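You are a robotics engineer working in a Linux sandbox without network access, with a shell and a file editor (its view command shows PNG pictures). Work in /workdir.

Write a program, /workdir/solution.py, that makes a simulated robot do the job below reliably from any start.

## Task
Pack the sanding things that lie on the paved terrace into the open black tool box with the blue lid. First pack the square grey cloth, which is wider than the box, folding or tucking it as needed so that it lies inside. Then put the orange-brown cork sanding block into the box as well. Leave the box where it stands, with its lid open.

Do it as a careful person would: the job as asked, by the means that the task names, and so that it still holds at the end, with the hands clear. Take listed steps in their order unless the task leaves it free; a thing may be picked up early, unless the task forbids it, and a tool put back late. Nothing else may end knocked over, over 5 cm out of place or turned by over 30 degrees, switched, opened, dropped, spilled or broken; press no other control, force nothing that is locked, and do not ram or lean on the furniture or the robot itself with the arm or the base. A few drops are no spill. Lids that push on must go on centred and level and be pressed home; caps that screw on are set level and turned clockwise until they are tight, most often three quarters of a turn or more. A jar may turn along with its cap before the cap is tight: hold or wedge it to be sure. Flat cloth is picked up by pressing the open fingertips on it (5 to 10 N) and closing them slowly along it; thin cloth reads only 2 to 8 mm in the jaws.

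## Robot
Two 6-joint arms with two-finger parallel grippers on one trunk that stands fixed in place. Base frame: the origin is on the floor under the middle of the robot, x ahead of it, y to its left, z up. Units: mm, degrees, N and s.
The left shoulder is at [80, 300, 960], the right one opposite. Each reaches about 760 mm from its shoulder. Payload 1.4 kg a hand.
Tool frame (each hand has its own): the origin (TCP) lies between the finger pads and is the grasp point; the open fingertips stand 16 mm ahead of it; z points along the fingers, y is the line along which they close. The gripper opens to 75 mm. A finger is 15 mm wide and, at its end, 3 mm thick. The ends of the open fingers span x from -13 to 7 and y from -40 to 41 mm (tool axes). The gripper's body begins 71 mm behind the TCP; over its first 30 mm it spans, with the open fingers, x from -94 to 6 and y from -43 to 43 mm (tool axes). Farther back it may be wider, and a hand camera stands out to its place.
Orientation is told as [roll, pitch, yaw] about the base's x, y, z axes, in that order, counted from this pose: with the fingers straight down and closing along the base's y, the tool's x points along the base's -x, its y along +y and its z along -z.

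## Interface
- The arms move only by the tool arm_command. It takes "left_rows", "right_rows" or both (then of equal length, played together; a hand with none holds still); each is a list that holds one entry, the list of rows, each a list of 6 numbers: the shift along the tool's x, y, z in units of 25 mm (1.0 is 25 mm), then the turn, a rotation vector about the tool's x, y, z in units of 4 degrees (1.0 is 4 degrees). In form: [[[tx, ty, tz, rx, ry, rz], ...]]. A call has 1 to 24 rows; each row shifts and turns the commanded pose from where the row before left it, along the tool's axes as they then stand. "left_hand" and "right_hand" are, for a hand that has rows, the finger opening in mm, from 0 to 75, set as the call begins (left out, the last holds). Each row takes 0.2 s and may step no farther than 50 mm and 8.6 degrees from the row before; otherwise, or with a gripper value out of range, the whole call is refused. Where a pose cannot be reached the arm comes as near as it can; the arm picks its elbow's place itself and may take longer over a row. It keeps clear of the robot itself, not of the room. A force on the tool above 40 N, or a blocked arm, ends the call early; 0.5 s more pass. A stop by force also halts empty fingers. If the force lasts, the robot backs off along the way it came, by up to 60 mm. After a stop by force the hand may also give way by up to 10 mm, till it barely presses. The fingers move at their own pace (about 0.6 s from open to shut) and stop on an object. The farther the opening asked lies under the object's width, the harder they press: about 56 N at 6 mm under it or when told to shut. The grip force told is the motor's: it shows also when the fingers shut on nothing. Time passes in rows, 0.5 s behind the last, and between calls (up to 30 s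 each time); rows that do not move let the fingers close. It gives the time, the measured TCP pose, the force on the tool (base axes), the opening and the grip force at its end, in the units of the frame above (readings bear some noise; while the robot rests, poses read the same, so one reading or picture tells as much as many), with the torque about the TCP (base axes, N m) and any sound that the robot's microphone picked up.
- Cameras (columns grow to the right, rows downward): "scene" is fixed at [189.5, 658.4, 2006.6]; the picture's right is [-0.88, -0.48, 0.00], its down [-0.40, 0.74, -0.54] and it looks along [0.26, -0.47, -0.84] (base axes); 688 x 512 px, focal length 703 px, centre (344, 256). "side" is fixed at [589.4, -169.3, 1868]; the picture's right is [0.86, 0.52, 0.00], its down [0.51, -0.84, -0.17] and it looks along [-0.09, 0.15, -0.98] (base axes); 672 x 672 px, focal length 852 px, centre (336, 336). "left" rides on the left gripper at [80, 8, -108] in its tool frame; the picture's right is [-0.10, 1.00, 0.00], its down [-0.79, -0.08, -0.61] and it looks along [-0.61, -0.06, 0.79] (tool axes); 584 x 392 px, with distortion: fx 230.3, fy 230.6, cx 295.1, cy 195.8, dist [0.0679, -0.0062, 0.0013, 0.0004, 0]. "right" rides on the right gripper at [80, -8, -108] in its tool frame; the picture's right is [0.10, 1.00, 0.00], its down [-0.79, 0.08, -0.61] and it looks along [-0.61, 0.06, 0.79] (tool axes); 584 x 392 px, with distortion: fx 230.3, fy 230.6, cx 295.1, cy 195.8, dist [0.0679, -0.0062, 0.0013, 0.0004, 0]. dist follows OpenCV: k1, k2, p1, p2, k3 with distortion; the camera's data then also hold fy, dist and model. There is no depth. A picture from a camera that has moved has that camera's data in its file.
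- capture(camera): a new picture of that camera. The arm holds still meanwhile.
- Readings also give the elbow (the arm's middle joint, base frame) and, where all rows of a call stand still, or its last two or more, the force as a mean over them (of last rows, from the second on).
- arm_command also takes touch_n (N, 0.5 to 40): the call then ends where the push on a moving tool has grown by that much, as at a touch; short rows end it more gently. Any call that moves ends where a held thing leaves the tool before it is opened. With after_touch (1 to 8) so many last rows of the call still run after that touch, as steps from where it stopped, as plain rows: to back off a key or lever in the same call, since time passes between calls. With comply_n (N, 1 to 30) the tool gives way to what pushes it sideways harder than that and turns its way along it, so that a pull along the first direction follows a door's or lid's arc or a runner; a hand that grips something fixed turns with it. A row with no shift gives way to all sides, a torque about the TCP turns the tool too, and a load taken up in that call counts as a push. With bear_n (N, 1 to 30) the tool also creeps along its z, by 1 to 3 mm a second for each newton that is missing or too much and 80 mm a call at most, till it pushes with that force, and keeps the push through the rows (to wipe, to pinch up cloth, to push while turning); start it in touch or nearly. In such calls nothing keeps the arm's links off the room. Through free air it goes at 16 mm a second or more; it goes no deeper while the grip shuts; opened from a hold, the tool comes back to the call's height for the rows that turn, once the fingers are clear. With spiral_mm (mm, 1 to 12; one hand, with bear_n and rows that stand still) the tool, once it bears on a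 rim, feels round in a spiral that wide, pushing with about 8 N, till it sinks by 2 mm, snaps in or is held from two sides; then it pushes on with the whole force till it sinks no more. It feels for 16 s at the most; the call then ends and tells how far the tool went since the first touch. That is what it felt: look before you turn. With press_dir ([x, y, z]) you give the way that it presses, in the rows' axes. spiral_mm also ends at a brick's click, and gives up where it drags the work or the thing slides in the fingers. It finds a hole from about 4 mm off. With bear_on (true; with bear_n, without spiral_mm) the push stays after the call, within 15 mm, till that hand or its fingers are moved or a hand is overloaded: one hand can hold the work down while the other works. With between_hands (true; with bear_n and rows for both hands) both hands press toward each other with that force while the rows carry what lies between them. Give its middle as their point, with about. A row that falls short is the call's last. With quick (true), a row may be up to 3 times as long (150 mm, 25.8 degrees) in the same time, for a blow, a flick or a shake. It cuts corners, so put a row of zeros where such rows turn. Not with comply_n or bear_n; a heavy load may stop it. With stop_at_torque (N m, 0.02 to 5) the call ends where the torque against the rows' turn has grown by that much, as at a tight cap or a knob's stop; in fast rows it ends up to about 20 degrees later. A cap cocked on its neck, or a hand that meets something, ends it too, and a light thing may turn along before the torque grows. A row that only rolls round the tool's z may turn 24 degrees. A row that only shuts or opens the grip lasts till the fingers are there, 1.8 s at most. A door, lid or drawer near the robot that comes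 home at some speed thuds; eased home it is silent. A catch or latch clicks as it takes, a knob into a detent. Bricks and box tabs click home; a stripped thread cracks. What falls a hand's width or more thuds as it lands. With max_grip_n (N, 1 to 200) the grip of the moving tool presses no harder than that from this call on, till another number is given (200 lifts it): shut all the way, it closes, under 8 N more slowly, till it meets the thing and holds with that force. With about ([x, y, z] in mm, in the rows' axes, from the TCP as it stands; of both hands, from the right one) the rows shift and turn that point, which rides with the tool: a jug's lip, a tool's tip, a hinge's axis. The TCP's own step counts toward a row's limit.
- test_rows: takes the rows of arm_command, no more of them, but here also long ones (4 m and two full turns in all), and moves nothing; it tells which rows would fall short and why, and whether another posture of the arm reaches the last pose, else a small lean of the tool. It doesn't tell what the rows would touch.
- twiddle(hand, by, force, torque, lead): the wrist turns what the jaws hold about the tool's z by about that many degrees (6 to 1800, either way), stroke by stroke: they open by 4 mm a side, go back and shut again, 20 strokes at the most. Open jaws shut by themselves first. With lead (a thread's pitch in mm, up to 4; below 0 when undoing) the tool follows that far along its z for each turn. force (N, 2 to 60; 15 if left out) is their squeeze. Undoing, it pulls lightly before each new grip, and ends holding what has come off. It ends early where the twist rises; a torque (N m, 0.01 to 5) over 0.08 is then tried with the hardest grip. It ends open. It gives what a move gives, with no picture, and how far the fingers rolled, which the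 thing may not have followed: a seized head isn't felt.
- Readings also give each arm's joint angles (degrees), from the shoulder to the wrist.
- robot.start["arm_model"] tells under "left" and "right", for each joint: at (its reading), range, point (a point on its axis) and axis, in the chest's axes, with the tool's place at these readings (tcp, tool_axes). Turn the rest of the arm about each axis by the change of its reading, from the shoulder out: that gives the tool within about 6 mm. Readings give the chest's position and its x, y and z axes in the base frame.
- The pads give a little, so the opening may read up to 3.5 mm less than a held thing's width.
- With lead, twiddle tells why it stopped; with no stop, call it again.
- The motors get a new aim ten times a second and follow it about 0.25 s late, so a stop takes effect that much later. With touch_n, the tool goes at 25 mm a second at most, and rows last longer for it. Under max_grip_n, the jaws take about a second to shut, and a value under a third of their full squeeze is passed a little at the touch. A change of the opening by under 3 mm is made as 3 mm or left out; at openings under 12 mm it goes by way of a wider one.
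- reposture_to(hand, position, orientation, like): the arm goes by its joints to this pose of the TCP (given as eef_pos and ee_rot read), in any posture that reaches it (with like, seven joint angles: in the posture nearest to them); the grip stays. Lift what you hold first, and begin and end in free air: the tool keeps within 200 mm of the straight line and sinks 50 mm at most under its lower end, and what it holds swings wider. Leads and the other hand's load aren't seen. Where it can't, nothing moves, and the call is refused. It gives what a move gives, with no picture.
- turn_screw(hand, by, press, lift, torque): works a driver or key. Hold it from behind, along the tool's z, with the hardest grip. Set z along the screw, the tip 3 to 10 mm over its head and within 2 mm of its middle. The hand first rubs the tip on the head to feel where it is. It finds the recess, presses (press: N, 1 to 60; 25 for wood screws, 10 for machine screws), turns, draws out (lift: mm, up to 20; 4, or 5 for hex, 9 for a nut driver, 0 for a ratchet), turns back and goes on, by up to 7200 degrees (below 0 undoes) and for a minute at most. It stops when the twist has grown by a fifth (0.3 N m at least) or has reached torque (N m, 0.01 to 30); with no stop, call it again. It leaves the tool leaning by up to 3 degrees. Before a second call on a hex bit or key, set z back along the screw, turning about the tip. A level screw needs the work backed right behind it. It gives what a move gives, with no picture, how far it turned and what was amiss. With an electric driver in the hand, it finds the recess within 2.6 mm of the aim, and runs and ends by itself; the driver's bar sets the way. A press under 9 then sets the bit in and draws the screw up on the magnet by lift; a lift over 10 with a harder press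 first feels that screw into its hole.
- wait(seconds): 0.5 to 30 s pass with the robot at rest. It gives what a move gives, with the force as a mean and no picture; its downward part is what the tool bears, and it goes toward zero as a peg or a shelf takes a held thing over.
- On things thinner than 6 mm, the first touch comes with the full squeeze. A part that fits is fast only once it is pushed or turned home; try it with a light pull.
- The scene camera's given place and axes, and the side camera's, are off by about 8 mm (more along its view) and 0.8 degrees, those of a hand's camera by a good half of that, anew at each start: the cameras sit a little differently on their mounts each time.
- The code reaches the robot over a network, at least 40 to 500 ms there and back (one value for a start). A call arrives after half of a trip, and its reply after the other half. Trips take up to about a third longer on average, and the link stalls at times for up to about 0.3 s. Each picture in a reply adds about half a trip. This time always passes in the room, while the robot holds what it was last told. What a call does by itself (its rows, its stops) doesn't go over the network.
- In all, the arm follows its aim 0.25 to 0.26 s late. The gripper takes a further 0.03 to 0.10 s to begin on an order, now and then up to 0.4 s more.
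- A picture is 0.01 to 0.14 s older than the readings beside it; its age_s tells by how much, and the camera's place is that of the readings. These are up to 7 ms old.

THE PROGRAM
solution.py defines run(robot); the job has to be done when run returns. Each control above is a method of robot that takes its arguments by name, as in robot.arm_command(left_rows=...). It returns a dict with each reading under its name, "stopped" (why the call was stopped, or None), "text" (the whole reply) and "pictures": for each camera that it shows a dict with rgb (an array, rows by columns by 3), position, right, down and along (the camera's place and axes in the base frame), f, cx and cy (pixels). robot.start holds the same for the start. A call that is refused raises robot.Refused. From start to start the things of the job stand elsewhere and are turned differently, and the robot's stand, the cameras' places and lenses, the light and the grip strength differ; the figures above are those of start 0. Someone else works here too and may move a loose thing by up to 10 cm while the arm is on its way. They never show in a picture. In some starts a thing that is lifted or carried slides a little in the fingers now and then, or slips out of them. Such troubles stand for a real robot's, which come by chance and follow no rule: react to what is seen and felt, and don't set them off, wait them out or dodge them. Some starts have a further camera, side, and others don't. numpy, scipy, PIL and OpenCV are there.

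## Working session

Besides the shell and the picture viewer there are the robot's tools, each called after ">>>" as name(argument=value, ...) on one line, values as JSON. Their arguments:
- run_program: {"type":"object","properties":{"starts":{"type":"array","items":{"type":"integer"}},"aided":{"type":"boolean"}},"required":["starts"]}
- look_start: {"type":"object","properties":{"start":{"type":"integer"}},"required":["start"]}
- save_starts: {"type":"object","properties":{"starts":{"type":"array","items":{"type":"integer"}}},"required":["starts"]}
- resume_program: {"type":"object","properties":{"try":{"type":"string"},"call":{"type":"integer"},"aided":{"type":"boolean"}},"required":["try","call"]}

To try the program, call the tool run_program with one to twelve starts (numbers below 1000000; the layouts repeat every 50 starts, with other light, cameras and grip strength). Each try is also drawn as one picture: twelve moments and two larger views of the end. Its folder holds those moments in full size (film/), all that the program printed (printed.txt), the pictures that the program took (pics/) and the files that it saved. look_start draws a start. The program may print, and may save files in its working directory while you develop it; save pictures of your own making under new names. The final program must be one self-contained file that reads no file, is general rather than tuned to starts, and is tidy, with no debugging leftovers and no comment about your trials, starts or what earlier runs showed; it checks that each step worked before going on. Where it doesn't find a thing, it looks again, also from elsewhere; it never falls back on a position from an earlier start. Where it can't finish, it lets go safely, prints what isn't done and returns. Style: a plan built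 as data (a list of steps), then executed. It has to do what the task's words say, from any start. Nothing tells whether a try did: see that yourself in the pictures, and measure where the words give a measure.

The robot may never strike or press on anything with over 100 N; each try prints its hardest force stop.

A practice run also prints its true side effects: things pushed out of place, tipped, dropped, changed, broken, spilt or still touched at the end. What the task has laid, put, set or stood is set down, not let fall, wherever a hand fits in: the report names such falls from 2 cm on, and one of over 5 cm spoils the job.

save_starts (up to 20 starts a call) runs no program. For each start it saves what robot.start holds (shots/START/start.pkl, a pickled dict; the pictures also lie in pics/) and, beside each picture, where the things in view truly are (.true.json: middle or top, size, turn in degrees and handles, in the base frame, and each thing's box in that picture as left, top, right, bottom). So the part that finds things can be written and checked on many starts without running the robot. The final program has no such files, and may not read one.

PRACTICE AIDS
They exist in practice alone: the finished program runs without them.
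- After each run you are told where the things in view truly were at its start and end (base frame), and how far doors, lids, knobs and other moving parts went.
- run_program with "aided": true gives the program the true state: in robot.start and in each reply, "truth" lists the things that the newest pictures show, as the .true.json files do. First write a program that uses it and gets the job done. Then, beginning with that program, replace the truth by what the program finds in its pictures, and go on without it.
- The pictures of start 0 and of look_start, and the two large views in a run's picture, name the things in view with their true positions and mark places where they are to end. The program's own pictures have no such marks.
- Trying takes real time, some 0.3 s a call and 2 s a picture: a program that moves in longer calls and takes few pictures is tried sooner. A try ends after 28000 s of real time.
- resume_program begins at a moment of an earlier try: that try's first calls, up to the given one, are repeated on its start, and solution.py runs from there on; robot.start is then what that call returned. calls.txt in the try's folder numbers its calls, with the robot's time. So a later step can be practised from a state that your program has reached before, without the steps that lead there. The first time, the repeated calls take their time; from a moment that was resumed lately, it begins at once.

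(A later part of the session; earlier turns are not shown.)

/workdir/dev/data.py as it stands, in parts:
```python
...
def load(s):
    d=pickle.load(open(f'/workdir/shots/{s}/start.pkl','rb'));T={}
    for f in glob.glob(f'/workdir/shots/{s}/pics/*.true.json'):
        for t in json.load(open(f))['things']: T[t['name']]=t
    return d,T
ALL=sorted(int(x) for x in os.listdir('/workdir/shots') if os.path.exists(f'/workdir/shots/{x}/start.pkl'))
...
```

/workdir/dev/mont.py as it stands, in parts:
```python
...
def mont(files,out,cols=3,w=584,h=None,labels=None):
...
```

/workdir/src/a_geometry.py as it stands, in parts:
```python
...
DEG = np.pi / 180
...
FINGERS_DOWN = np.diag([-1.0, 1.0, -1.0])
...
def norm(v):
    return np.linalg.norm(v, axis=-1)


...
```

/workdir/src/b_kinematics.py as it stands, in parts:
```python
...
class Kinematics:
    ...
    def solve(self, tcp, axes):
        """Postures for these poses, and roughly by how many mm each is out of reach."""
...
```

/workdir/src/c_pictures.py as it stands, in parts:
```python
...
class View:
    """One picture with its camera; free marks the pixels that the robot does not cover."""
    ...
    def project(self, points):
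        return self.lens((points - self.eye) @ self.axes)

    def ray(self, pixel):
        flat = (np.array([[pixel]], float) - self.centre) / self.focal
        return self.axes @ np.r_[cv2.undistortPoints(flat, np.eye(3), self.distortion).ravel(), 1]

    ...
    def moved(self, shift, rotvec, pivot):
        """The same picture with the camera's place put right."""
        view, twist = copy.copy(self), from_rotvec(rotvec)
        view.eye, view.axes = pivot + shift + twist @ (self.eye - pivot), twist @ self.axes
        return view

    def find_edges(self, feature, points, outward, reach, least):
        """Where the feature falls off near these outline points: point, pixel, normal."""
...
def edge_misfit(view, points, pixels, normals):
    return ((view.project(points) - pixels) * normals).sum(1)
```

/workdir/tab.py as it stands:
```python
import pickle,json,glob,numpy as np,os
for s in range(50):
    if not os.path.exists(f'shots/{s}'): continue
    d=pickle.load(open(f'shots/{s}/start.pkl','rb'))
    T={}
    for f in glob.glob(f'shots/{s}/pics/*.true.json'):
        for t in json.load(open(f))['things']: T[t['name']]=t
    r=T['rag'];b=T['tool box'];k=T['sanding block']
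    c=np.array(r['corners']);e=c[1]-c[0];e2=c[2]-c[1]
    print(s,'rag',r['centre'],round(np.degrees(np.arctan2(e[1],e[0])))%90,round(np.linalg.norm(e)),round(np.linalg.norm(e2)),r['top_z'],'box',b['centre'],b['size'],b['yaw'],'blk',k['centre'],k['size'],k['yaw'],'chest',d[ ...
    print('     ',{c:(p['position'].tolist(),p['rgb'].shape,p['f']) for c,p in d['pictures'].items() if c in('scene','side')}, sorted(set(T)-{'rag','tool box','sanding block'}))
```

```bash
cd /workdir && cat src/g_arm.py src/h_plan.py dev/collect.py dev/lib.py dev/t_bundle.py dev/feas.py
```

```text
# ---------------------------------------------------------------- moving an arm

class Trouble(Exception):
    """A step did not work out; it may be tried again."""


def between(a, b, count):
    """Even steps from a to b, without a, along a new last axis but one."""
    share = np.linspace(0, 1, count + 1)[1:, None]
    return np.asarray(a)[..., None, :] * (1 - share) + np.asarray(b)[..., None, :] * share


class Arm:
    """Commands one arm, and keeps track of its commanded pose (the aim) and its readings."""

    def __init__(self, robot, name):
        self.robot, self.name, self.reading = robot, name, robot.start
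        self.kin = Kinematics(robot.start["arm_model"][name],
                              np.array(robot.start["chest position"]))
        self.side = np.sign(self.kin.base[1])
        self.rest = np.array([75 * self.side, -8, 100, 58, 0, 0]) * DEG
        self.aim = self.pose()

    def pose(self):
        turned = Rotation.from_euler("xyz", self.reading[self.name + "_ee_rot"], degrees=True)
        return np.array(self.reading[self.name + "_eef_pos"]), turned.as_matrix() @ FINGERS_DOWN

    def posture(self):
        return self.kin.solve(*self.aim)[0]

    def width(self):
        return self.reading[self.name + "_gripper_width"]

    def balls(self, opening=OPEN):
        return hand_balls(opening, 8 * self.side)

    def play(self, poses, opening=None, **options):
        """Sends the poses as rows. Returns False where the robot stopped early."""
        if opening is not None:
            options[self.name + "_hand"] = float(opening)
        for first in range(0, len(poses), 24):
            rows = []
            for tcp, axes in poses[first:first + 24]:
                rows.append(np.r_[(tcp - self.aim[0]) @ self.aim[1] / 25,
                                  to_rotvec(self.aim[1].T @ axes) / (4 * DEG)].tolist())
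                self.aim = tcp, axes
            self.reading = self.robot.arm_command(**{self.name + "_rows": [rows]}, **options)
            if self.reading["stopped"] or "short" in self.reading["text"]:
                print(self.reading["text"].split("chest axes")[1])  #DBG
                self.aim = self.pose()
                return False
        return True

    def follow(self, postures, pace=1.0, **options):
        """Moves through these postures on straight lines of the joints."""
        knots = np.vstack([self.posture(), postures])
        fine = np.vstack([knots[:1], *between(knots[:-1], knots[1:], 200)])
        tcp, axes = self.kin.pose(fine)
        twist = norm(to_rotvec(np.swapaxes(axes[:-1], 1, 2) @ axes[1:]))
        rows = np.r_[0, np.cumsum(np.maximum(norm(np.diff(tcp, axis=0)) / 42, twist / (7 * DEG)))]
        count = int(rows[-1] / pace) + 1
        marks = np.r_[np.arange(count) + 0.5, count] / count * rows[-1]
        picks = np.minimum(np.searchsorted(rows, marks), len(fine) - 1)
        return self.play([(tcp[i], axes[i]) for i in picks], **options)

    def look(self):
        view = View(self.robot.capture(camera=self.name)["pictures"][self.name])
        tcp, axes = self.pose()
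        hand = [view.paint(tcp + piece @ axes.T) for piece in hand_pieces(self.width())]
        view.free = ~grow(np.any(hand, 0), 10)
        return view


# ---------------------------------------------------------------- planning motions

CLUTTER_TOP = TERRACE + 115.0


def clearance(arm, box, q, hand):
    centres, radii = arm.kin.body(q, hand)
    return (box.distance(centres) - radii).min(-1)


def crowding(arm, box, q, hand, room=55.0):
    """A penalty for coming near the box, the things around it or the arm's own foot."""
    centres, radii = arm.kin.body(q, hand)
    gaps = [(box.distance(centres) - radii).min(-1) - room,
            (centres[..., 2] - radii).min(-1, where=radii < 36, initial=1e4) - CLUTTER_TOP - 25,
            norm(centres[..., -len(hand):, :2] - arm.kin.base[:2]).min(-1) - 150]
    return sum(np.minimum(gap, 0) ** 2 for gap in gaps)


def route(arm, start, goal, penalty):
    """Postures that lead to the goal with little penalty on the way."""
    weights = np.array([450, 450, 350, 220, 160, 80])
    line = between(start, goal, 3)

    def cost(detours):
        vias = np.clip(line[:2] + detours.reshape(-1, 2, 6), arm.kin.low, arm.kin.high)
        ends = np.ones((len(vias), 1, 1))
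        knots = np.concatenate([start * ends, vias, goal * ends], 1)
        lengths = norm(np.diff(knots, axis=1) * weights)
        rated = penalty(between(knots[:, :-1], knots[:, 1:], 10))
        return ((lengths * (1 + rated.mean(-1) / 100)).sum(1) + (lengths ** 2).sum(1) / 1000
                + rated.max((1, 2)) / 2)

    if penalty(between(start, goal, 40)).max() < 50:
        return line
    span = np.tile([0.6, 0.6, 0.7, 0.7, 0.7, 0.9], 2)
    detour, _ = evolve(cost, -span, span, first=400, size=50, rounds=45)
    return np.vstack([np.clip(line[:2] + detour.reshape(2, 6), arm.kin.low, arm.kin.high), goal])


import pickle
def run(robot):
    T={t['name']:t for t in robot.start['truth']};b=T['tool box'];box=Box(*b['centre'][:2],b['yaw']*DEG)
    arms=[Arm(robot,h) for h in ('left','right')];rng=np.random.default_rng(1);out=[]
    for A in arms:
        p,R=A.aim;q0=A.posture();q,sh=A.kin.solve(p+[0,0,75],turn(2,q0[0])@turn(1,-np.arange(0,30,3)*DEG)@turn(2,-q0[0])@R)
        A.follow(q[np.argmin(sh)]+[A.side*7*DEG,0,0,0,0,0],.5)
        A.pen=lambda q,A=A:crowding(A,box,q,A.balls())
        print(A.follow(route(A,A.posture(),A.rest,A.pen)),A.reading[A.name+'_joint angles'])
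    fixed={c:robot.capture(camera=c)['pictures'][c] for c in ('scene','side')};parked=arms[1].reading
    rim=box.to_base(np.vstack([lattice(np.linspace(-200,200,9),[-100,100],[123]),lattice([-200,200],[-50,0,50],[123])]))
    for A in arms:
        v=A.look();p,R=A.pose();eye=(v.eye-p)@R;ax=R.T@v.axes
        q=rng.uniform(A.kin.low,A.kin.high,(60000,6));q[:,0]*=.5;p,R=A.kin.pose(q);E=p+R@eye
        vis=(sample(v.free,v.lens((rim-E[:30000,None])@(R@ax)[:30000]))>.9).mean(1)
        ok=np.nonzero((vis>.6)&(E[:30000,2]>1080)&(E[:30000,2]<1330)&(norm(E-box.origin)[:30000]<520))[0]
        q=q[ok];q=q[A.pen(q)<1][:10];q=q[np.argsort(q[:,5])];print(len(ok),len(q))
        for g in q:
            ok=A.follow(route(A,A.posture(),g,A.pen));A.play([A.aim])
            print(ok,(A.pose()[0]-A.aim[0]).round(1),((A.kin.solve(*A.pose())[0]-g)/DEG).round(1))
            out.append((A.name,A.reading,robot.capture(camera=A.name)['pictures'][A.name]))
        A.follow(route(A,A.posture(),A.rest,A.pen))
    pickle.dump((robot.start,parked,fixed,out),open('views.pkl','wb'))
import sys,time,glob;sys.path.insert(0,'/workdir/dev')
from data import *
from mont import mont
for f in sorted(glob.glob('/workdir/src/*.py')): exec(compile(open(f).read(),f,'exec'))
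np.set_printoptions(precision=1,suppress=True,linewidth=200)
def joints(d,hand,K): return K.solve(np.array(d[hand+'_eef_pos']),Rotation.from_euler('xyz',d[hand+'_ee_rot'],degrees=True).as_matrix()@FINGERS_DOWN)[0]
def fixedview(d,cam):
    v=View(d['pictures'][cam])
    for hand in ('left','right'):
        K=Kinematics(d['arm_model'][hand],np.array(d['chest position']))
        c,r=K.body(joints(d,hand,K),hand_balls(75));v.blank_balls(c,r+20)
    return v
wrap=lambda a,p=360:(a+p/2)%p-p/2
def drawbox(v,box,im=None,col=(255,0,0)):
    im=v.rgb.astype(np.uint8).copy() if im is None else im
    for sh in (LID_SHAPE,TUB_SHAPE):
        p,_=sh.outline(box.to_own(v.eye))
        for u in v.project(box.to_base(p)): cv2.circle(im,tuple(int(round(x)) for x in u),1,col,-1)
    return im
from lib import *
from t_reg import views
for run in sys.argv[1:]:
  for hand in ('left','right'):
    D=[]
    for A,v,box in views(run):
        if A.name!=hand: continue
        p,R=A.pose();w,fix,W=register(v,box,p);K=A.kin
        D.append([K.solve(p,R)[0],p,R,v,box_edges(w,box,3),w])
    print('   free',np.array([np.mean(np.minimum(abs(edge_misfit(w,box.to_base(e[0]),*e[1:])),2)) for *_,e,w in D])*10)
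    def model(x,q,p,R,v):
        a,b,c,m,t,_=K.chain(q);rad=lambda u:norm((u-K.base)[:2])
        sag=np.array([0,x[12]*(rad(a)+rad(c)+rad(t))/1200,x[13]*(rad(c)+rad(t)-2*rad(a))/500,x[14]*(rad(t)-rad(c))/200,0,0])
        p2,R2=K.pose(q+x[:6]+sag);w=v.moved(p2+R2@x[6:9]-p,to_rotvec(R2@from_rotvec(x[9:12])@R.T),p);w.focal=v.focal*(1+x[15]);return w
    for name,sp in (('joints',[.03]*6+[3]*3+[.006]*3+[1e-6]*4),('+sag',[.03]*6+[3]*3+[.006]*3+[.02]*4)):
        sp=np.array(sp);x=np.zeros(16);E=[d[4] for d in D]
        for reach in (8,5,3,3):
            g=lambda x:[edge_misfit(model(x,*d[:4]),box.to_base(e[0]),*e[1:]) for d,e in zip(D,E)]
            x=least_squares(lambda x:np.r_[np.concatenate(g(x))*.2,x/sp*.5],x,x_scale=sp,loss='soft_l1',f_scale=.3,max_nfev=12).x
            E=[box_edges(model(x,*d[:4]),box,reach) for d in D]
        print(run,hand,name,'dq',x[:6]/DEG,'cam',x[6:9],x[9:12]/DEG,'sag',x[12:15]/DEG,'f%',round(x[15]*100,1))
        print('      res',np.array([np.mean(np.minimum(abs(r),2)) for r in g(x)])*10)
import sys,time;sys.path.insert(0,'dev')
from data import *
exec(open('src/a_geometry.py').read()+open('src/b_kinematics.py').read())
np.set_printoptions(precision=0,suppress=True,linewidth=200)
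for s in ALL:
    d,T=load(s);b=T['tool box'];box=Box(*b['centre'][:2],b['yaw']*DEG)
    if b['yaw']<10: continue
    out=f"{s} {b['centre'][:2]} {b['yaw']}"
    for hand,z,op,endgap,sidegap in (('left',80,30,95,80),('left',110,30,95,80),('left',135,30,95,80),('right',35,72,60,50),('right',50,72,60,50),('right',70,72,60,50)):
        K=Kinematics(d['arm_model'][hand],np.array(d['chest position']));H=hand_balls(op)
        def ev(v):
            p=box.to_base(xyz(v[:,0],v[:,4],z));R=K.leaning(p,*v[:,1:4].T);q,sh=K.solve(p,R)
            c,r=K.body(q,H);return (box.distance(c)-r).min(-1),sh,q
        def cost(v):
            cl,sh,q=ev(v);return -cl+3*sh+1*norm(v[:,1:3])
        res=[evolve(cost,[endgap-200,-.5,-1.3,a,sidegap-100],[200-endgap,1.4,1.3,a+1.2,100-sidegap],rounds=80) for a in (-2.4,-1.2,0,1.2)]
        v,val=min(res,key=lambda r:r[1])
        cl,sh,q=ev(v[None]);out+=f" | {hand[0]}{z}: {cl[0]:.0f}"
        if z in(110,35): out+=f" {v[[0,4]]} {v[1:4]/DEG}"
    print(out)
```

```bash
cd /workdir && cat dev/data.py dev/mont.py dev/t_reg.py; ls runs runs/004_start4 runs/004_start4/pics; python tab.py | head -52
```

```text
import pickle,json,glob,os,numpy as np
def load(s):
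    d=pickle.load(open(f'/workdir/shots/{s}/start.pkl','rb'));T={}
    for f in glob.glob(f'/workdir/shots/{s}/pics/*.true.json'):
        for t in json.load(open(f))['things']: T[t['name']]=t
    return d,T
ALL=sorted(int(x) for x in os.listdir('/workdir/shots') if os.path.exists(f'/workdir/shots/{x}/start.pkl'))
def proj(c,P):
    d=P-c['position'];z=d@c['along'];return np.stack([c['cx']+c['f']*(d@c['right'])/z,c['cy']+c['f']*(d@c['down'])/z],-1)
import sys
from PIL import Image, ImageDraw
def mont(files,out,cols=3,w=584,h=None,labels=None):
    ims=[Image.open(f).convert('RGB') if isinstance(f,str) else Image.fromarray(f) for f in files]
    h=h or int(w*.72)
    W=Image.new('RGB',(w*cols,h*((len(ims)+cols-1)//cols)))
    for i,im in enumerate(ims):
        k=min(w/im.width,h/im.height); im=im.resize((int(im.width*k),int(im.height*k)),Image.LANCZOS)
        t=labels[i] if labels else (files[i].split('/')[-1] if isinstance(files[i],str) else '')
        ImageDraw.Draw(im).text((3,3),str(t),fill=(255,0,0)); W.paste(im,(i%cols*w,i//cols*h))
    W.save(out,quality=90)
if __name__=='__main__': mont(sys.argv[4:],sys.argv[1],int(sys.argv[2]),int(sys.argv[3]))
from lib import *
class Rb:
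    def capture(s,camera): return {'pictures':{camera:s.pic}}
def views(run):
    start,parked,fixed,out=pickle.load(open(f'../runs/{run}/views.pkl','rb'))
    b={t['name']:t for t in start['truth']}['tool box'];box=Box(*b['centre'][:2],b['yaw']*DEG)
    r=Rb();r.start=start
    for h,rd,pic in out:
        A=Arm(r,h);A.reading=rd;r.pic=pic;yield A,A.look(),box
if __name__=='__main__':
  ims=[]
  for run in sys.argv[1:]:
    for A,v,box in views(run):
        p,R=A.pose();w,fix,W=register(v,box,p);q=A.kin.solve(p,R)[0];q2=A.kin.solve(p+fix[:3],from_rotvec(fix[3:])@R)[0]
        print(len(ims),A.name[0],(q/DEG).round().astype(int),'d',fix[:3],'rot',fix[3:]/DEG,'tool',fix[3:]@R/DEG,'dq',(q2-q)/DEG,round(box_match(w,box),2))
        ims.append(drawbox(w,box))
  mont(ims[::4][:12],'../pics/a.jpg',4,400,270,labels=list(range(0,100,4)))
runs:
004_start4
005_start17
006_start12
006_start28
006_start47

runs/004_start4:
calls.txt
film
film.png
pics
printed.txt
solution.py

runs/004_start4/pics:
000_left.json
000_left.png
000_right.json
000_right.png
000_scene.json
000_scene.png
000_side.json
000_side.png
006_left.json
006_left.png
012_left.json
012_left.png
019_left.json
019_left.png
020_scene.json
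020_scene.png
022_left.json
022_left.png
023_scene.json
023_scene.png
025_left.json
025_left.png
026_side.json
026_side.png
027_scene.json
027_scene.png
029_left.json
029_left.png
030_side.json
030_side.png
031_scene.json
031_scene.png
033_left.json
033_left.png
034_side.json
034_side.png
035_scene.json
035_scene.png
037_left.json
037_left.png
038_side.json
038_side.png
039_scene.json
039_scene.png
041_left.json
041_left.png
042_side.json
042_side.png
043_scene.json
043_scene.png
048_left.json
048_left.png
049_side.json
049_side.png
050_scene.json
050_scene.png
0 rag [609.0, 389.0, 803.0] 88 266 264 806.0 box [620.0, 20.0, 861.0] [400.0, 208.0, 123.0] -90.0 blk [549.0, -259.0, 815.0] [110.0, 62.0, 30.0] -56.0 chest [-0.2, 0.0, 960.0] [397.4, 301.4, 885.6]
      {'scene': ([189.5, 658.4, 2006.6], (512, 688, 3), 703.4), 'side': ([589.4, -169.3, 1868.0], (672, 672, 3), 852.1)} ['brown screw box left flap', 'pointed picket', 'short batten']
1 rag [459.0, 389.0, 803.0] 88 266 264 806.0 box [506.0, 25.0, 861.0] [400.0, 208.0, 123.0] -89.0 blk [479.0, -335.0, 815.0] [110.0, 62.0, 30.0] -15.0 chest [0.1, 0.0, 960.1] [397.5, 301.0, 884.8]
      {'scene': ([20.6, -888.7, 2334.5], (512, 688, 3), 703.4), 'side': ([650.3, 437.7, 2165.2], (672, 672, 3), 923.2)} ['brown screw box', 'brown screw box left flap', 'brown screw box lid', 'brown screw box lock tab', 'brown screw box right flap', 'pointed picket', 'short batten', 'started screw', 'tool box lid', 'wood chip']
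2 rag [609.0, 339.0, 803.0] 88 266 264 806.0 box [622.0, -54.0, 861.0] [400.0, 208.0, 123.0] 97.0 blk [507.0, -351.0, 815.0] [110.0, 62.0, 30.0] -116.0 chest [-0.0, -0.1, 960.2] [397.8, 303.1, 884.9]
      {'scene': ([1211.1, 232.6, 1557.5], (512, 688, 3), 695.5), 'side': ([301.4, -106.5, 2229.5], (672, 672, 3), 923.2)} ['brown screw box left flap', 'pointed picket', 'short batten', 'started screw', 'tool box lid']
3 rag [509.0, 389.0, 803.0] 88 266 264 806.0 box [483.0, 21.0, 861.0] [400.0, 208.0, 123.0] -71.0 blk [379.0, -290.0, 815.0] [110.0, 62.0, 30.0] 63.0 chest [-0.1, -0.1, 959.9] [392.8, 302.2, 888.8]
      {'scene': ([-128.7, 482.0, 2013.5], (512, 688, 3), 703.4), 'side': ([506.4, 324.8, 1849.3], (672, 672, 3), 815.5)} ['brown screw box', 'brown screw box left flap', 'brown screw box lid', 'brown screw box lock tab', 'brown screw box right flap', 'pointed picket', 'short batten', 'started screw', 'tool box lid', 'wood chip']
4 rag [559.0, 389.0, 803.0] 88 266 264 806.0 box [576.0, -11.0, 861.0] [400.0, 208.0, 123.0] -84.0 blk [510.0, -309.0, 815.0] [110.0, 62.0, 30.0] -22.0 chest [-0.1, -0.0, 960.1] [397.7, 302.9, 885.0]
      {'scene': ([853.7, -370.8, 1740.2], (512, 688, 3), 626.9), 'side': ([281.9, 153.9, 2226.3], (672, 672, 3), 923.2)} ['brown screw box', 'brown screw box left flap', 'brown screw box lock tab', 'pointed picket', 'short batten', 'started screw', 'wood chip']
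5 rag [559.0, 339.0, 803.0] 88 266 264 806.0 box [505.0, -42.0, 861.0] [400.0, 208.0, 123.0] -99.0 blk [624.0, -333.0, 815.0] [110.0, 62.0, 30.0] 81.0 chest [-0.0, 0.1, 960.0] [398.8, 299.4, 886.1]
      {'scene': ([200.3, -686.8, 1587.2], (512, 688, 3), 692.8), 'side': ([355.5, -67.2, 1924.3], (672, 672, 3), 770.7)} ['brown screw box', 'brown screw box left flap', 'brown screw box lock tab', 'pointed picket', 'short batten', 'started screw', 'tool box lid', 'wood chip']
6 rag [509.0, 439.0, 803.0] 88 266 264 806.0 box [520.0, 70.0, 861.0] [400.0, 208.0, 123.0] -90.0 blk [454.0, -264.0, 815.0] [110.0, 62.0, 30.0] 36.0 chest [-0.0, 0.0, 959.9] [306.3, 298.2, 885.5]
      {'scene': ([108.8, 572.8, 1664.2], (512, 688, 3), 638.4), 'side': ([315.4, 178.6, 2250.7], (672, 672, 3), 923.2)} ['brown screw box left flap', 'pointed picket', 'short batten', 'started screw']
7 rag [559.0, 339.0, 803.0] 88 266 264 806.0 box [588.0, -75.0, 861.0] [400.0, 208.0, 123.0] 86.0 blk [495.0, -345.0, 815.0] [110.0, 62.0, 30.0] 14.0 chest [-0.0, -0.0, 960.0] [396.3, 300.6, 885.5]
      {'scene': ([823.1, -729.2, 1467.6], (512, 688, 3), 594.6), 'side': ([802.8, -168.9, 1847.2], (672, 672, 3), 887.5)} ['brown screw box', 'brown screw box left flap', 'brown screw box lock tab', 'pointed picket', 'short batten', 'tool box lid', 'wood chip']
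8 rag [609.0, 439.0, 803.0] 88 266 264 806.0 box [571.0, 44.0, 861.0] [400.0, 208.0, 123.0] 85.0 blk [549.0, -260.0, 815.0] [110.0, 62.0, 30.0] -51.0 chest [-0.0, -0.1, 960.0] [307.0, 300.1, 885.1]
      {'scene': ([1112.7, -255.9, 1599.8], (512, 688, 3), 639.3), 'side': ([309.7, -150.0, 1877.8], (672, 672, 3), 855.9)} ['pointed picket', 'short batten', 'tool box lid']
9 rag [609.0, 389.0, 803.0] 88 266 264 806.0 box [593.0, 35.0, 861.0] [400.0, 208.0, 123.0] 85.0 blk [573.0, -358.0, 815.0] [110.0, 62.0, 30.0] -53.0 chest [0.0, 0.1, 959.9] [305.9, 299.7, 885.0]
      {'scene': ([1266.9, -783.0, 1687.6], (512, 688, 3), 703.4), 'side': ([629.7, -329.6, 1877.7], (672, 672, 3), 742.6)} ['pointed picket', 'short batten', 'started screw', 'tool box lid']
10 rag [559.0, 389.0, 803.0] 88 266 264 806.0 box [570.0, 20.0, 861.0] [400.0, 208.0, 123.0] -90.0 blk [600.0, -361.0, 815.0] [110.0, 62.0, 30.0] -138.0 chest [0.0, 0.1, 959.9] [396.8, 302.4, 885.5]
      {'scene': ([210.0, 530.6, 1709.6], (512, 688, 3), 646.0), 'side': ([653.3, 70.2, 2285.2], (672, 672, 3), 923.2)} ['brown screw box', 'brown screw box left flap', 'brown screw box lock tab', 'pointed picket', 'short batten', 'started screw', 'wood chip']
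11 rag [509.0, 339.0, 803.0] 88 266 264 806.0 box [541.0, -38.0, 861.0] [400.0, 208.0, 123.0] 93.0 blk [451.0, -423.0, 815.0] [110.0, 62.0, 30.0] -100.0 chest [-0.1, 0.2, 960.0] [397.0, 303.1, 887.9]
      {'scene': ([805.1, -636.5, 1659.0], (512, 688, 3), 564.2), 'side': ([429.8, -153.8, 1932.9], (672, 672, 3), 787.3)} ['brown screw box', 'brown screw box left flap', 'brown screw box lid', 'brown screw box lock tab', 'brown screw box right flap', 'pointed picket', 'short batten', 'started screw', 'tool box lid', 'wood chip']
12 rag [509.0, 439.0, 803.0] 88 266 264 806.0 box [446.0, 45.0, 861.0] [400.0, 208.0, 123.0] -93.0 blk [458.0, -251.0, 815.0] [110.0, 62.0, 30.0] 164.0 chest [-0.1, -0.1, 959.9] [387.9, 223.8, 884.7]
      {'scene': ([1269.1, -419.2, 1743.4], (512, 688, 3), 703.4), 'side': ([319.8, 9.5, 1915.4], (672, 672, 3), 801.2)} ['brown screw box', 'brown screw box left flap', 'brown screw box lock tab', 'pointed picket', 'short batten', 'tool box lid']
13 rag [559.0, 389.0, 803.0] 88 266 264 806.0 box [527.0, 10.0, 861.0] [400.0, 208.0, 123.0] 88.0 blk [537.0, -375.0, 815.0] [110.0, 62.0, 30.0] 76.0 chest [-0.0, 0.0, 959.9] [393.1, 301.8, 889.9]
      {'scene': ([1133.3, 230.6, 1598.4], (512, 688, 3), 663.0), 'side': ([569.2, 418.6, 2214.0], (672, 672, 3), 923.2)} ['brown screw box', 'brown screw box left flap', 'brown screw box lock tab', 'pointed picket', 'short batten', 'started screw', 'tool box lid', 'wood chip']
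14 rag [609.0, 339.0, 803.0] 88 266 264 806.0 box [546.0, -25.0, 861.0] [400.0, 208.0, 123.0] -97.0 blk [513.0, -351.0, 815.0] [110.0, 62.0, 30.0] 153.0 chest [0.0, -0.2, 959.9] [398.3, 301.4, 885.0]
      {'scene': ([1204.9, -167.9, 1535.5], (512, 688, 3), 701.3), 'side': ([606.5, 280.0, 1853.9], (672, 672, 3), 847.9)} ['short batten', 'tool box lid', 'wood chip']
15 rag [509.0, 439.0, 803.0] 88 266 264 806.0 box [485.0, 80.0, 861.0] [400.0, 208.0, 123.0] 103.0 blk [488.0, -241.0, 815.0] [110.0, 62.0, 30.0] -52.0 chest [0.1, 0.0, 959.9] [379.0, 408.5, 887.4]
      {'scene': ([1334.0, 397.0, 1800.9], (512, 688, 3), 703.4), 'side': ([711.7, 209.3, 1851.7], (672, 672, 3), 865.2)} ['brown screw box', 'brown screw box left flap', 'brown screw box lid', 'brown screw box lock tab', 'pointed picket', 'short batten', 'started screw', 'tool box lid']
16 rag [509.0, 389.0, 803.0] 88 266 264 806.0 box [487.0, 37.0, 861.0] [400.0, 208.0, 123.0] -97.0 blk [438.0, -299.0, 815.0] [110.0, 62.0, 30.0] 159.0 chest [0.1, 0.1, 959.9] [305.9, 300.3, 884.7]
      {'scene': ([-8.6, 609.3, 2015.5], (512, 688, 3), 703.4), 'side': ([462.8, 120.0, 1900.9], (672, 672, 3), 850.1)} ['brown screw box left flap', 'pointed picket', 'short batten', 'started screw', 'tool box lid', 'wood chip']
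17 rag [559.0, 439.0, 803.0] 88 266 264 806.0 box [570.0, 70.0, 861.0] [400.0, 208.0, 123.0] -90.0 blk [582.0, -202.0, 815.0] [110.0, 62.0, 30.0] 94.0 chest [-0.1, 0.2, 960.0] [400.8, 301.9, 888.6]
      {'scene': ([721.4, -599.7, 1549.9], (512, 688, 3), 567.8), 'side': ([717.2, 201.3, 1867.0], (672, 672, 3), 912.5)} ['brown screw box', 'brown screw box lock tab', 'pointed picket', 'short batten', 'tool box lid', 'wood chip']
18 rag [559.0, 339.0, 803.0] 88 266 264 806.0 box [570.0, -30.0, 861.0] [400.0, 208.0, 123.0] -90.0 blk [621.0, -289.0, 815.0] [110.0, 62.0, 30.0] -168.0 chest [0.1, -0.0, 960.0] [398.5, 299.8, 885.8]
      {'scene': ([205.5, -636.4, 1536.0], (512, 688, 3), 615.4), 'side': ([351.4, -73.1, 1880.7], (672, 672, 3), 815.9)} ['brown screw box', 'brown screw box left flap', 'brown screw box lock tab', 'pointed picket', 'short batten', 'started screw', 'wood chip']
19 rag [509.0, 389.0, 803.0] 88 266 264 806.0 box [485.0, 21.0, 861.0] [400.0, 208.0, 123.0] -102.0 blk [506.0, -349.0, 815.0] [110.0, 62.0, 30.0] 149.0 chest [0.1, -0.0, 960.0] [397.4, 299.5, 884.9]
      {'scene': ([55.3, 455.6, 1706.9], (512, 688, 3), 703.4), 'side': ([686.0, 74.1, 1891.6], (672, 672, 3), 779.8)} ['brown screw box', 'brown screw box left flap', 'brown screw box lid', 'brown screw box lock tab', 'pointed picket', 'short batten', 'started screw', 'tool box lid', 'wood chip']
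20 rag [559.0, 439.0, 803.0] 88 266 264 806.0 box [570.0, 70.0, 861.0] [400.0, 208.0, 123.0] -90.0 blk [580.0, -248.0, 815.0] [110.0, 62.0, 30.0] 113.0 chest [-0.1, 0.0, 960.0] [397.7, 302.0, 886.9]
      {'scene': ([624.8, -599.6, 1598.0], (512, 688, 3), 532.0), 'side': ([439.1, 258.5, 1888.2], (672, 672, 3), 777.0)} ['brown screw box', 'brown screw box left flap', 'brown screw box lock tab', 'pointed picket', 'short batten', 'started screw', 'tool box lid', 'wood chip']
21 rag [559.0, 389.0, 803.0] 88 266 264 806.0 box [570.0, 20.0, 861.0] [400.0, 208.0, 123.0] -90.0 blk [509.0, -353.0, 815.0] [110.0, 62.0, 30.0] -81.0 chest [-0.2, -0.1, 960.1] [398.5, 299.9, 885.0]
      {'scene': ([130.7, -623.8, 1582.4], (512, 688, 3), 584.1), 'side': ([662.5, -244.6, 1885.2], (672, 672, 3), 854.2)} ['brown screw box', 'brown screw box left flap', 'brown screw box lock tab', 'pointed picket', 'short batten', 'started screw', 'wood chip']
22 rag [559.0, 339.0, 803.0] 88 266 264 806.0 box [591.0, -34.0, 861.0] [400.0, 208.0, 123.0] -84.0 blk [564.0, -369.0, 815.0] [110.0, 62.0, 30.0] 79.0 chest [0.0, -0.1, 960.0] [393.2, 303.3, 887.2]
      {'scene': ([366.4, -557.7, 1732.4], (512, 688, 3), 607.5), 'side': ([615.6, -31.2, 1909.6], (672, 672, 3), 779.3)} ['brown screw box', 'brown screw box left flap', 'pointed picket', 'short batten', 'started screw', 'wood chip']
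23 rag [559.0, 389.0, 803.0] 88 266 264 806.0 box [531.0, -62.0, 861.0] [400.0, 208.0, 123.0] -107.0 blk [438.0, -353.0, 815.0] [110.0, 62.0, 30.0] -149.0 chest [-0.0, -0.1, 959.8] [396.7, 301.9, 885.1]
      {'scene': ([594.9, -643.2, 1662.2], (512, 688, 3), 601.2), 'side': ([529.1, 148.7, 1916.3], (672, 672, 3), 721.6)} ['brown screw box', 'brown screw box left flap', 'brown screw box lock tab', 'started screw']
24 rag [559.0, 389.0, 803.0] 88 266 264 806.0 box [542.0, 29.0, 861.0] [400.0, 208.0, 123.0] 100.0 blk [595.0, -263.0, 815.0] [110.0, 62.0, 30.0] -60.0 chest [-0.0, 0.1, 960.0] [397.9, 299.6, 885.1]
      {'scene': ([1289.9, -500.6, 1792.1], (512, 688, 3), 703.4), 'side': ([737.5, -31.4, 1869.2], (672, 672, 3), 870.8)} ['brown screw box', 'brown screw box left flap', 'brown screw box lock tab', 'pointed picket', 'short batten', 'tool box lid', 'wood chip']
25 rag [609.0, 389.0, 803.0] 88 266 264 806.0 box [606.0, -54.0, 861.0] [400.0, 208.0, 123.0] -92.0 blk [574.0, -355.0, 815.0] [110.0, 62.0, 30.0] 109.0 chest [0.1, 0.0, 959.9] [397.8, 302.7, 885.7]
      {'scene': ([295.6, -653.0, 1625.5], (512, 688, 3), 607.7), 'side': ([390.5, 163.7, 1905.6], (672, 672, 3), 922.7)} ['brown screw box left flap', 'pointed picket', 'short batten', 'started screw', 'wood chip']
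```

View /workdir/start0/pics/000_scene.png

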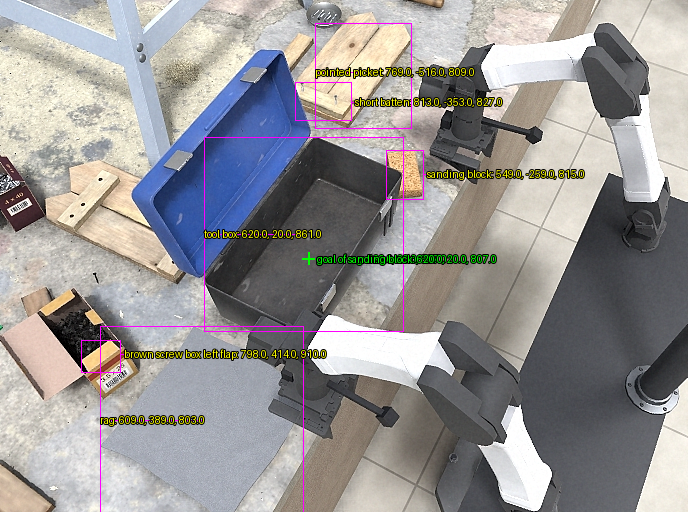

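```bash
cd /workdir && rm -f pics/a.jpg && P=runs/004_start4/pics && python dev/mont.py pics/a.jpg 4 400 $P/006_left.png $P/012_left.png $P/025_left.png $P/033_left.png $P/034_side.png $P/035_scene.png $P/041_left.png $P/043_scene.png $P/048_left.png $P/049_side.png $P/050_scene.png $P/000_right.png
```

```text
(no output)
```

View /workdir/pics/a.jpg

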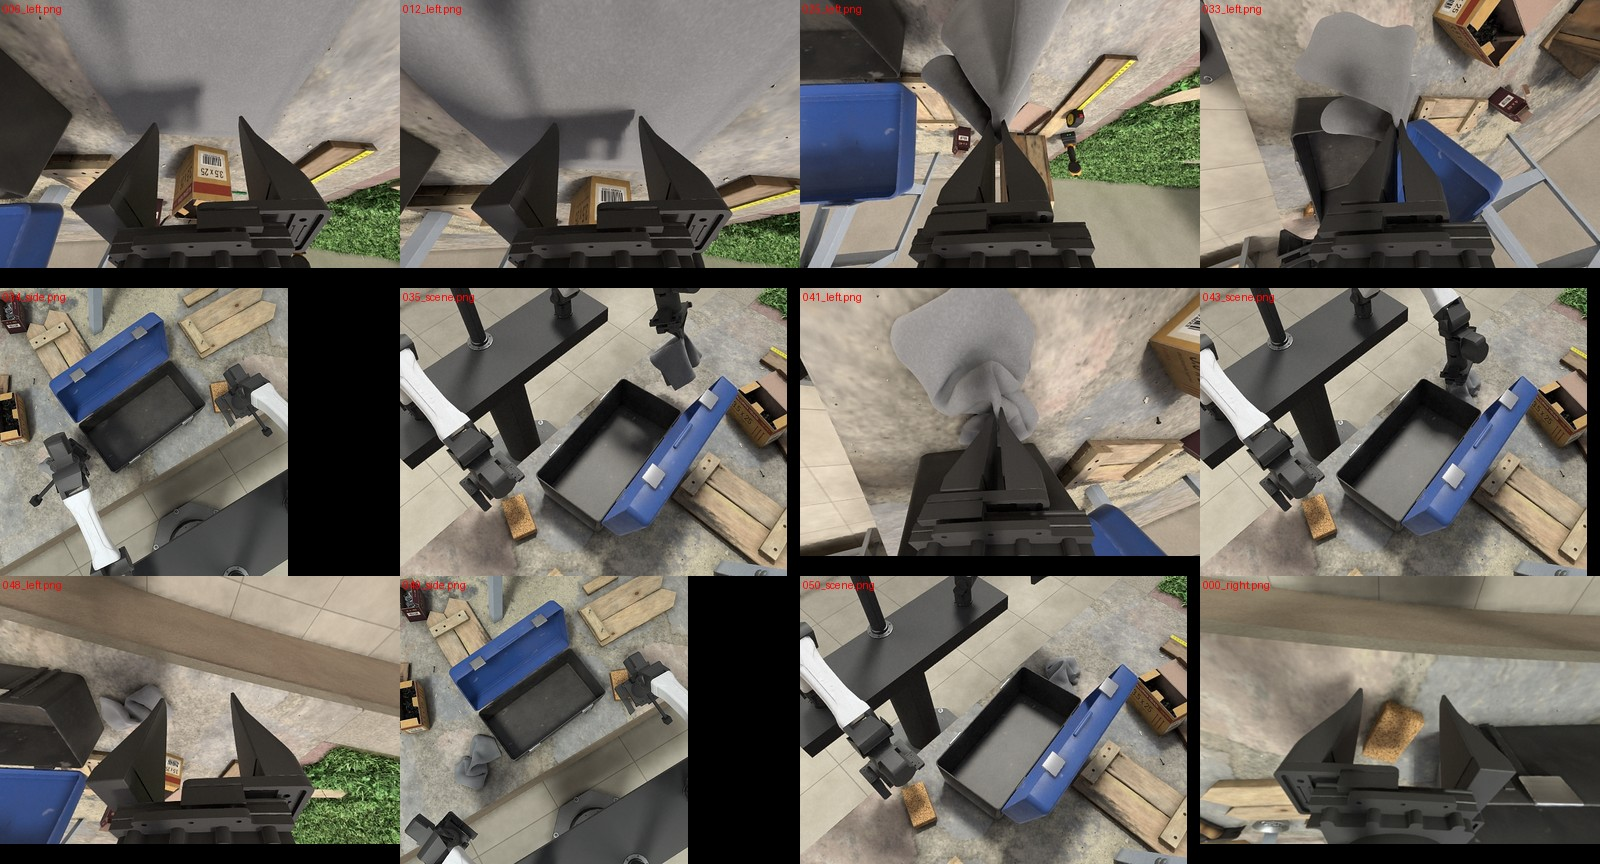

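```bash
cd /workdir/dev && cat > t_tip.py <<'E'
from lib import *
def tip(v,px):
    u,w=np.round(px).astype(int);win=cv2.resize(v.rgb[w-16:w+24,u-20:u+20].mean(2),None,fx=4,fy=4)
    finger=np.percentile(win[-24:],8);back=np.median(win[:48])
    if back<1.7*finger+10: return None
    lab,_=ndimage.label(win<(finger+back)/2);ids=lab[-1][lab[-1]>0]
    if not len(ids): return None
    r,c=np.nonzero(lab==np.bincount(ids).argmax())
    top=r<r.min()+12
    if r.min()<8 or np.ptp(c[top])>40: return None
    return np.array([u-20+(c[top].mean()+.5)/4-.5,w-16+r.min()/4-.5])
for hand in ('left','right'):
    out=[]
    for s in ALL:
        d,T=load(s);v=View(d['pictures'][hand]);R=Rotation.from_euler('xyz',d[hand+'_ee_rot'],degrees=True).as_matrix()@FINGERS_DOWN;p=np.array(d[hand+'_eef_pos'])
        t=[tip(v,v.project(p+R@[5,y,16])) for y in (-38.5,38.5)]
        if any(x is None for x in t): continue
        row=[]
        for x in t:
            r=v.ray(x)@R;e=(v.eye-p)@R;row+=list((e+r*(16-e[2])/r[2])[:2])
        out.append(row+list(e)+[d[hand+'_gripper_width']])
    out=np.array(out);print(hand,len(out),out.mean(0),out.std(0),'sep',(out[:,3]-out[:,1]).std(),'dx',(out[:,2]-out[:,0]).std())
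E
python t_tip.py
```

```text
left 23 [   9.8  -43.9    4.9   40.1   80.1    8.  -108.1   75. ] [4.1 4.8 3.1 3.4 0.6 0.6 0.1 0.1] sep 4.2472704388991875 dx 4.044989107769439
right 34 [   7.4  -43.6    5.7   39.5   79.7   -7.9 -107.6   75. ] [3.6 4.8 2.6 3.5 0.5 0.5 0.2 0.1] sep 5.409221420115445 dx 3.3807834723363372
```

```bash
cd /workdir/dev && cat > t_tip2.py <<'E'
from lib import *
src=open('t_tip.py').read().split("for hand")[0];exec(src)
ims=[]
for hand in ('left','right'):
    for s in ALL[:6]:
        d,T=load(s);v=View(d['pictures'][hand]);R=Rotation.from_euler('xyz',d[hand+'_ee_rot'],degrees=True).as_matrix()@FINGERS_DOWN;p=np.array(d[hand+'_eef_pos'])
        im=cv2.resize(np.clip(255*(v.rgb[135:235,195:395]/255)**.6,0,255).astype(np.uint8),None,fx=2.5,fy=2.5)
        for y in (-38.5,38.5):
            e=v.project(p+R@[5,y,16]);t=tip(v,e)
            for x,c in((e,(0,255,0)),(t,(255,0,0))):
                if x is not None: cv2.circle(im,tuple(((x-[195,135]+.5)*2.5).astype(int).tolist()),2,c,-1)
        ims.append(im)
mont(ims,'../pics/a.jpg',3,500,250)
E
rm ../pics/a.jpg; python t_tip2.py
```

```text
(no output)
```

View /workdir/pics/a.jpg

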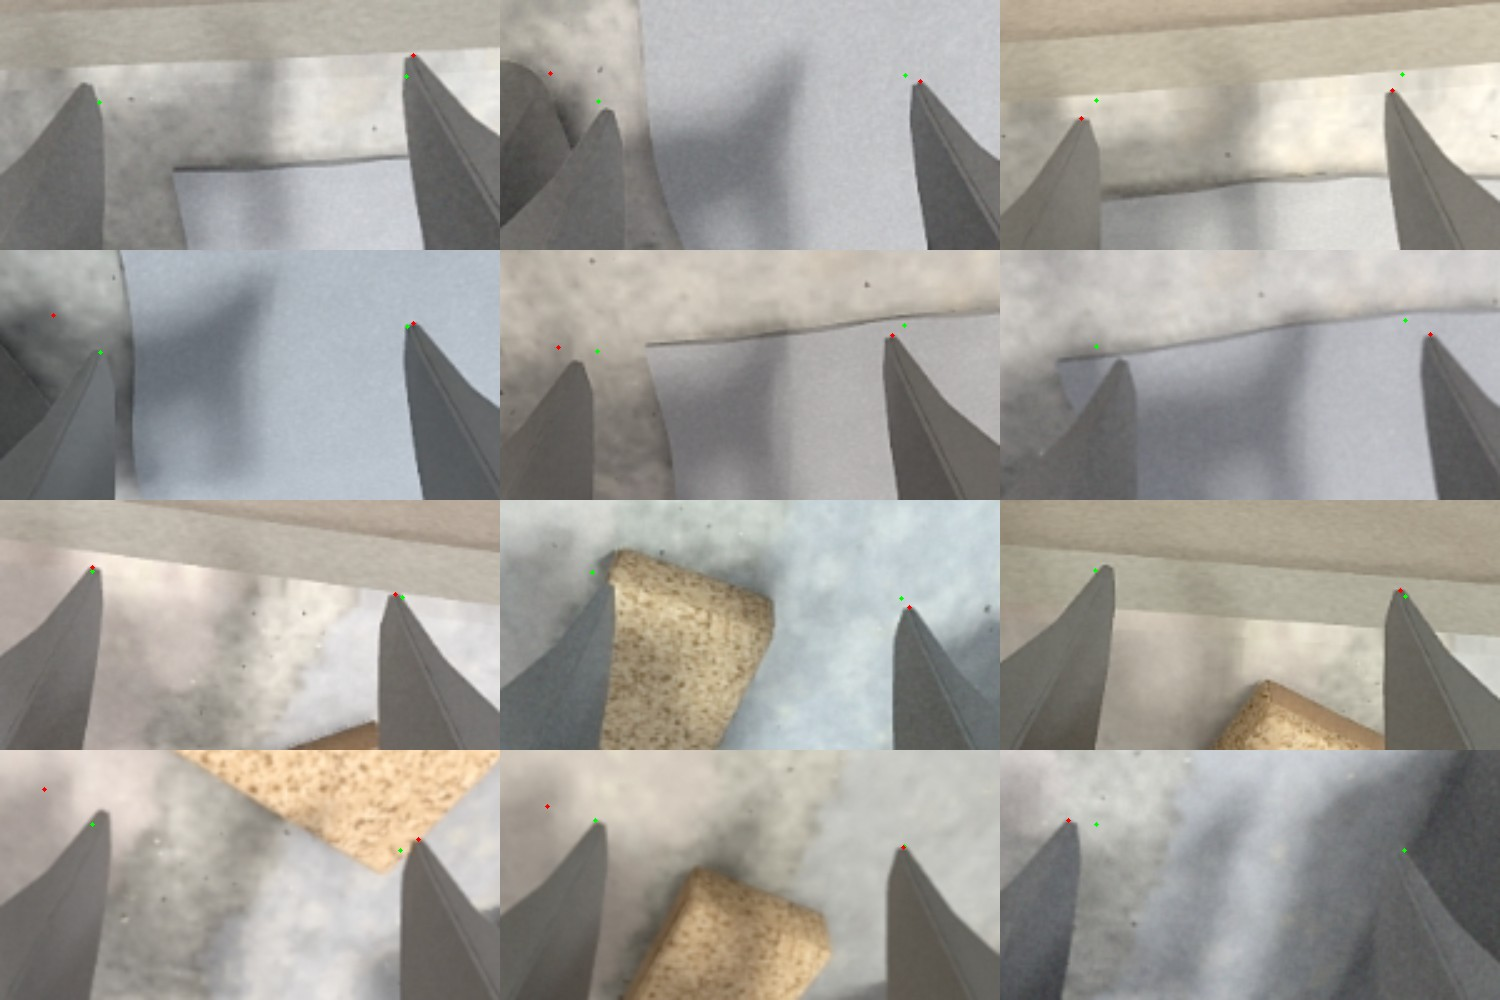

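```bash
cd /workdir/dev && cat > t_tip3.py <<'E'
from lib import *
def outline(sh):
    xa,xb,xc,yd,ye,za=sh
    P=np.array([[xc,0,-15],[xb,0,16],[xa,0,za],[xa,yd,za],[xa,ye,-12]]);pts=[];out=[]
    for a,b,o,n in ((0,1,[-1,0,1],8),(1,2,[0,0,1],5),(2,3,[1,0,1],1),(3,4,[0,1,0],10)):
        for t in (np.arange(n)+1)/(n+1): pts.append(P[a]+(P[b]-P[a])*t);out.append(np.r_[o,P[b]-P[a]])
    pts=np.array(pts)+[0,37.5,0];out=np.array(out,float)
    return np.vstack([pts,pts*[1,-1,1]]),np.vstack([out,out*[1,-1,1,1,-1,1]])
V=[]
for hand in ('left','right'):
    for s in ALL:
        d,T=load(s);v=View(d['pictures'][hand]);R=Rotation.from_euler('xyz',d[hand+'_ee_rot'],degrees=True).as_matrix()@FINGERS_DOWN;p=np.array(d[hand+'_eef_pos'])
        v.eye=np.array([80,8 if hand=='left' else -8,-108.]);v.axes=R.T@v.axes;V.append(v)
sp=np.array([4,4,4,.008,.008,.008]);sh=np.array([5,-13,-35,3,9,16.]);F=np.zeros((len(V),6))
def edges(v,sh,reach):
    P,O=outline(sh);o=np.cross(O[:,3:],v.eye-P);o*=(np.sign((o*O[:,:3]).sum(1))/norm(o))[:,None]
    p,px,n=v.find_edges(-v.shade,P,o,reach,.15);return norm(p[:,None]-P).argmin(1),px,n
for it in range(6):
    H=np.eye(6)*.01;g=np.zeros(6);res=[]
    for k,v in enumerate(V):
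        for reach in ((14,9,5,3) if it<3 else (3,)):
            i,px,n=edges(v.moved(F[k,:3],F[k,3:],v.eye),sh,reach)
            f=lambda x,s=sh:np.r_[edge_misfit(v.moved(x[:3],x[3:],v.eye),outline(s)[0][i],px,n),x/sp*.5]
            r=least_squares(f,F[k],loss='cauchy',f_scale=reach/3,x_scale=sp,max_nfev=6);F[k]=r.x
        r0=f(F[k]);w=1/np.sqrt(1+r0**2);w[-6:]=1;J=np.array([(f(F[k]+e*sp*.01)-r0) for e in np.eye(6)]).T*w[:,None];S=np.array([(f(F[k],sh+e*.01)-r0)*100 for e in np.eye(6)]).T*w[:,None]
        Q=np.eye(len(r0))-J@np.linalg.pinv(J);H+=S.T@Q@S;g+=S.T@Q@(r0*w);res.append((abs(r0[:-6])<.7).sum())
    sh=sh-np.linalg.solve(H,g);print(sh,np.mean(res),F[:,:3].mean(0),F[:,:3].std(0),F[:,3:].mean(0)/DEG,F[:,3:].std(0)/DEG)
print(res);print(F[:49,:3].mean(0),F[49:,:3].mean(0))
E
python t_tip3.py
```

```text
[  6.4  -9.5 -30.9   2.4   8.5  19.6] 28.387755102040817 [-1.3  0.9  4.8] [3.9 3.8 5.2] [ 0.4 -0.1  0.1] [0.7 0.3 1.2]
[  6.1  -8.  -29.5   2.8   8.4  18.2] 41.51020408163265 [-0.2  0.1  3.8] [4.  2.7 5.3] [ 0.1  0.2 -0. ] [0.2 0.2 0.2]
[  6.2  -6.9 -29.    2.7   8.   16.7] 42.785714285714285 [0.1 0.  2.5] [4.  2.8 5.3] [ 0.1  0.  -0. ] [0.2 0.1 0.2]
[  6.3  -6.6 -29.    2.7   7.8  16.5] 42.88775510204081 [0.1 0.  1.5] [4.  2.7 5.3] [ 0.1  0.  -0.1] [0.2 0.1 0.3]
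[  6.4  -6.2 -28.9   2.6   7.7  16. ] 43.07142857142857 [0.1 0.  1.3] [4.  2.8 5.3] [ 0.1  0.  -0. ] [0.2 0.1 0.2]
[  6.4  -6.1 -28.9   2.6   7.6  15.9] 43.11224489795919 [0. 0. 1.] [4.  2.7 5.3] [ 0.1  0.  -0.1] [0.2 0.1 0.2]
[np.int64(48), np.int64(36), np.int64(47), np.int64(28), np.int64(48), np.int64(45), np.int64(44), np.int64(48), np.int64(47), np.int64(48), np.int64(41), np.int64(47), np.int64(37), np.int64(34), np.int64(46), np.int64(42), np.int64(43), np.int64(32), np.int64(44), np.int64(33), np.int64(35), np.int64(42), np.int64(47), np.int64(45), np.int64(36), np.int64(46), np.int64(48), np.int64(46), np.int64(41), np.int64(39), np.int64(36), np.int64(44), np.int64(40), np.int64(48), np.int64(48), np.int64(47), np.int64(43), np.int64(44), np.int64(47), np.int64(44), np.int64(43), np.int64(41), np.int64(48), np.int64(32), np.int64(42), np.int64(48), np.int64(33), np.int64(32), np.int64(43), np.int64(46), np.int64(42), np.int64(48), np.int64(47), np.int64(48), np.int64(25), np.int64(48), np.int64(48), np.int64(48), np.int64(48), np.int64(48), np.int64(29), np.int64(48), np.int64(46), np.int64(42), np.int64(37), np.int64(47), np.int64(48), np.int64(43), np.int64(46), np.int64(47), np.int64(45), np.int64(46), np.int64(41), np.int64(48), np.int64(46), np.int64(39), np.int64(48), np.int64(45), np.int64(48), np.int64(48), np.int64(41), np.int64(47), np.int64(48), np.int64(36), np.int64(34), np.int64(47), np.int64(24), np.int64(43), np.int64(43), np.int64(43), np.int64(46), np.int64(48), np.int64(43), np.int64(48), np.int64(48), np.int64(48), np.int64(45), np.int64(44)]
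[-0.  -0.2  1.2] [0.1 0.2 0.8]
```

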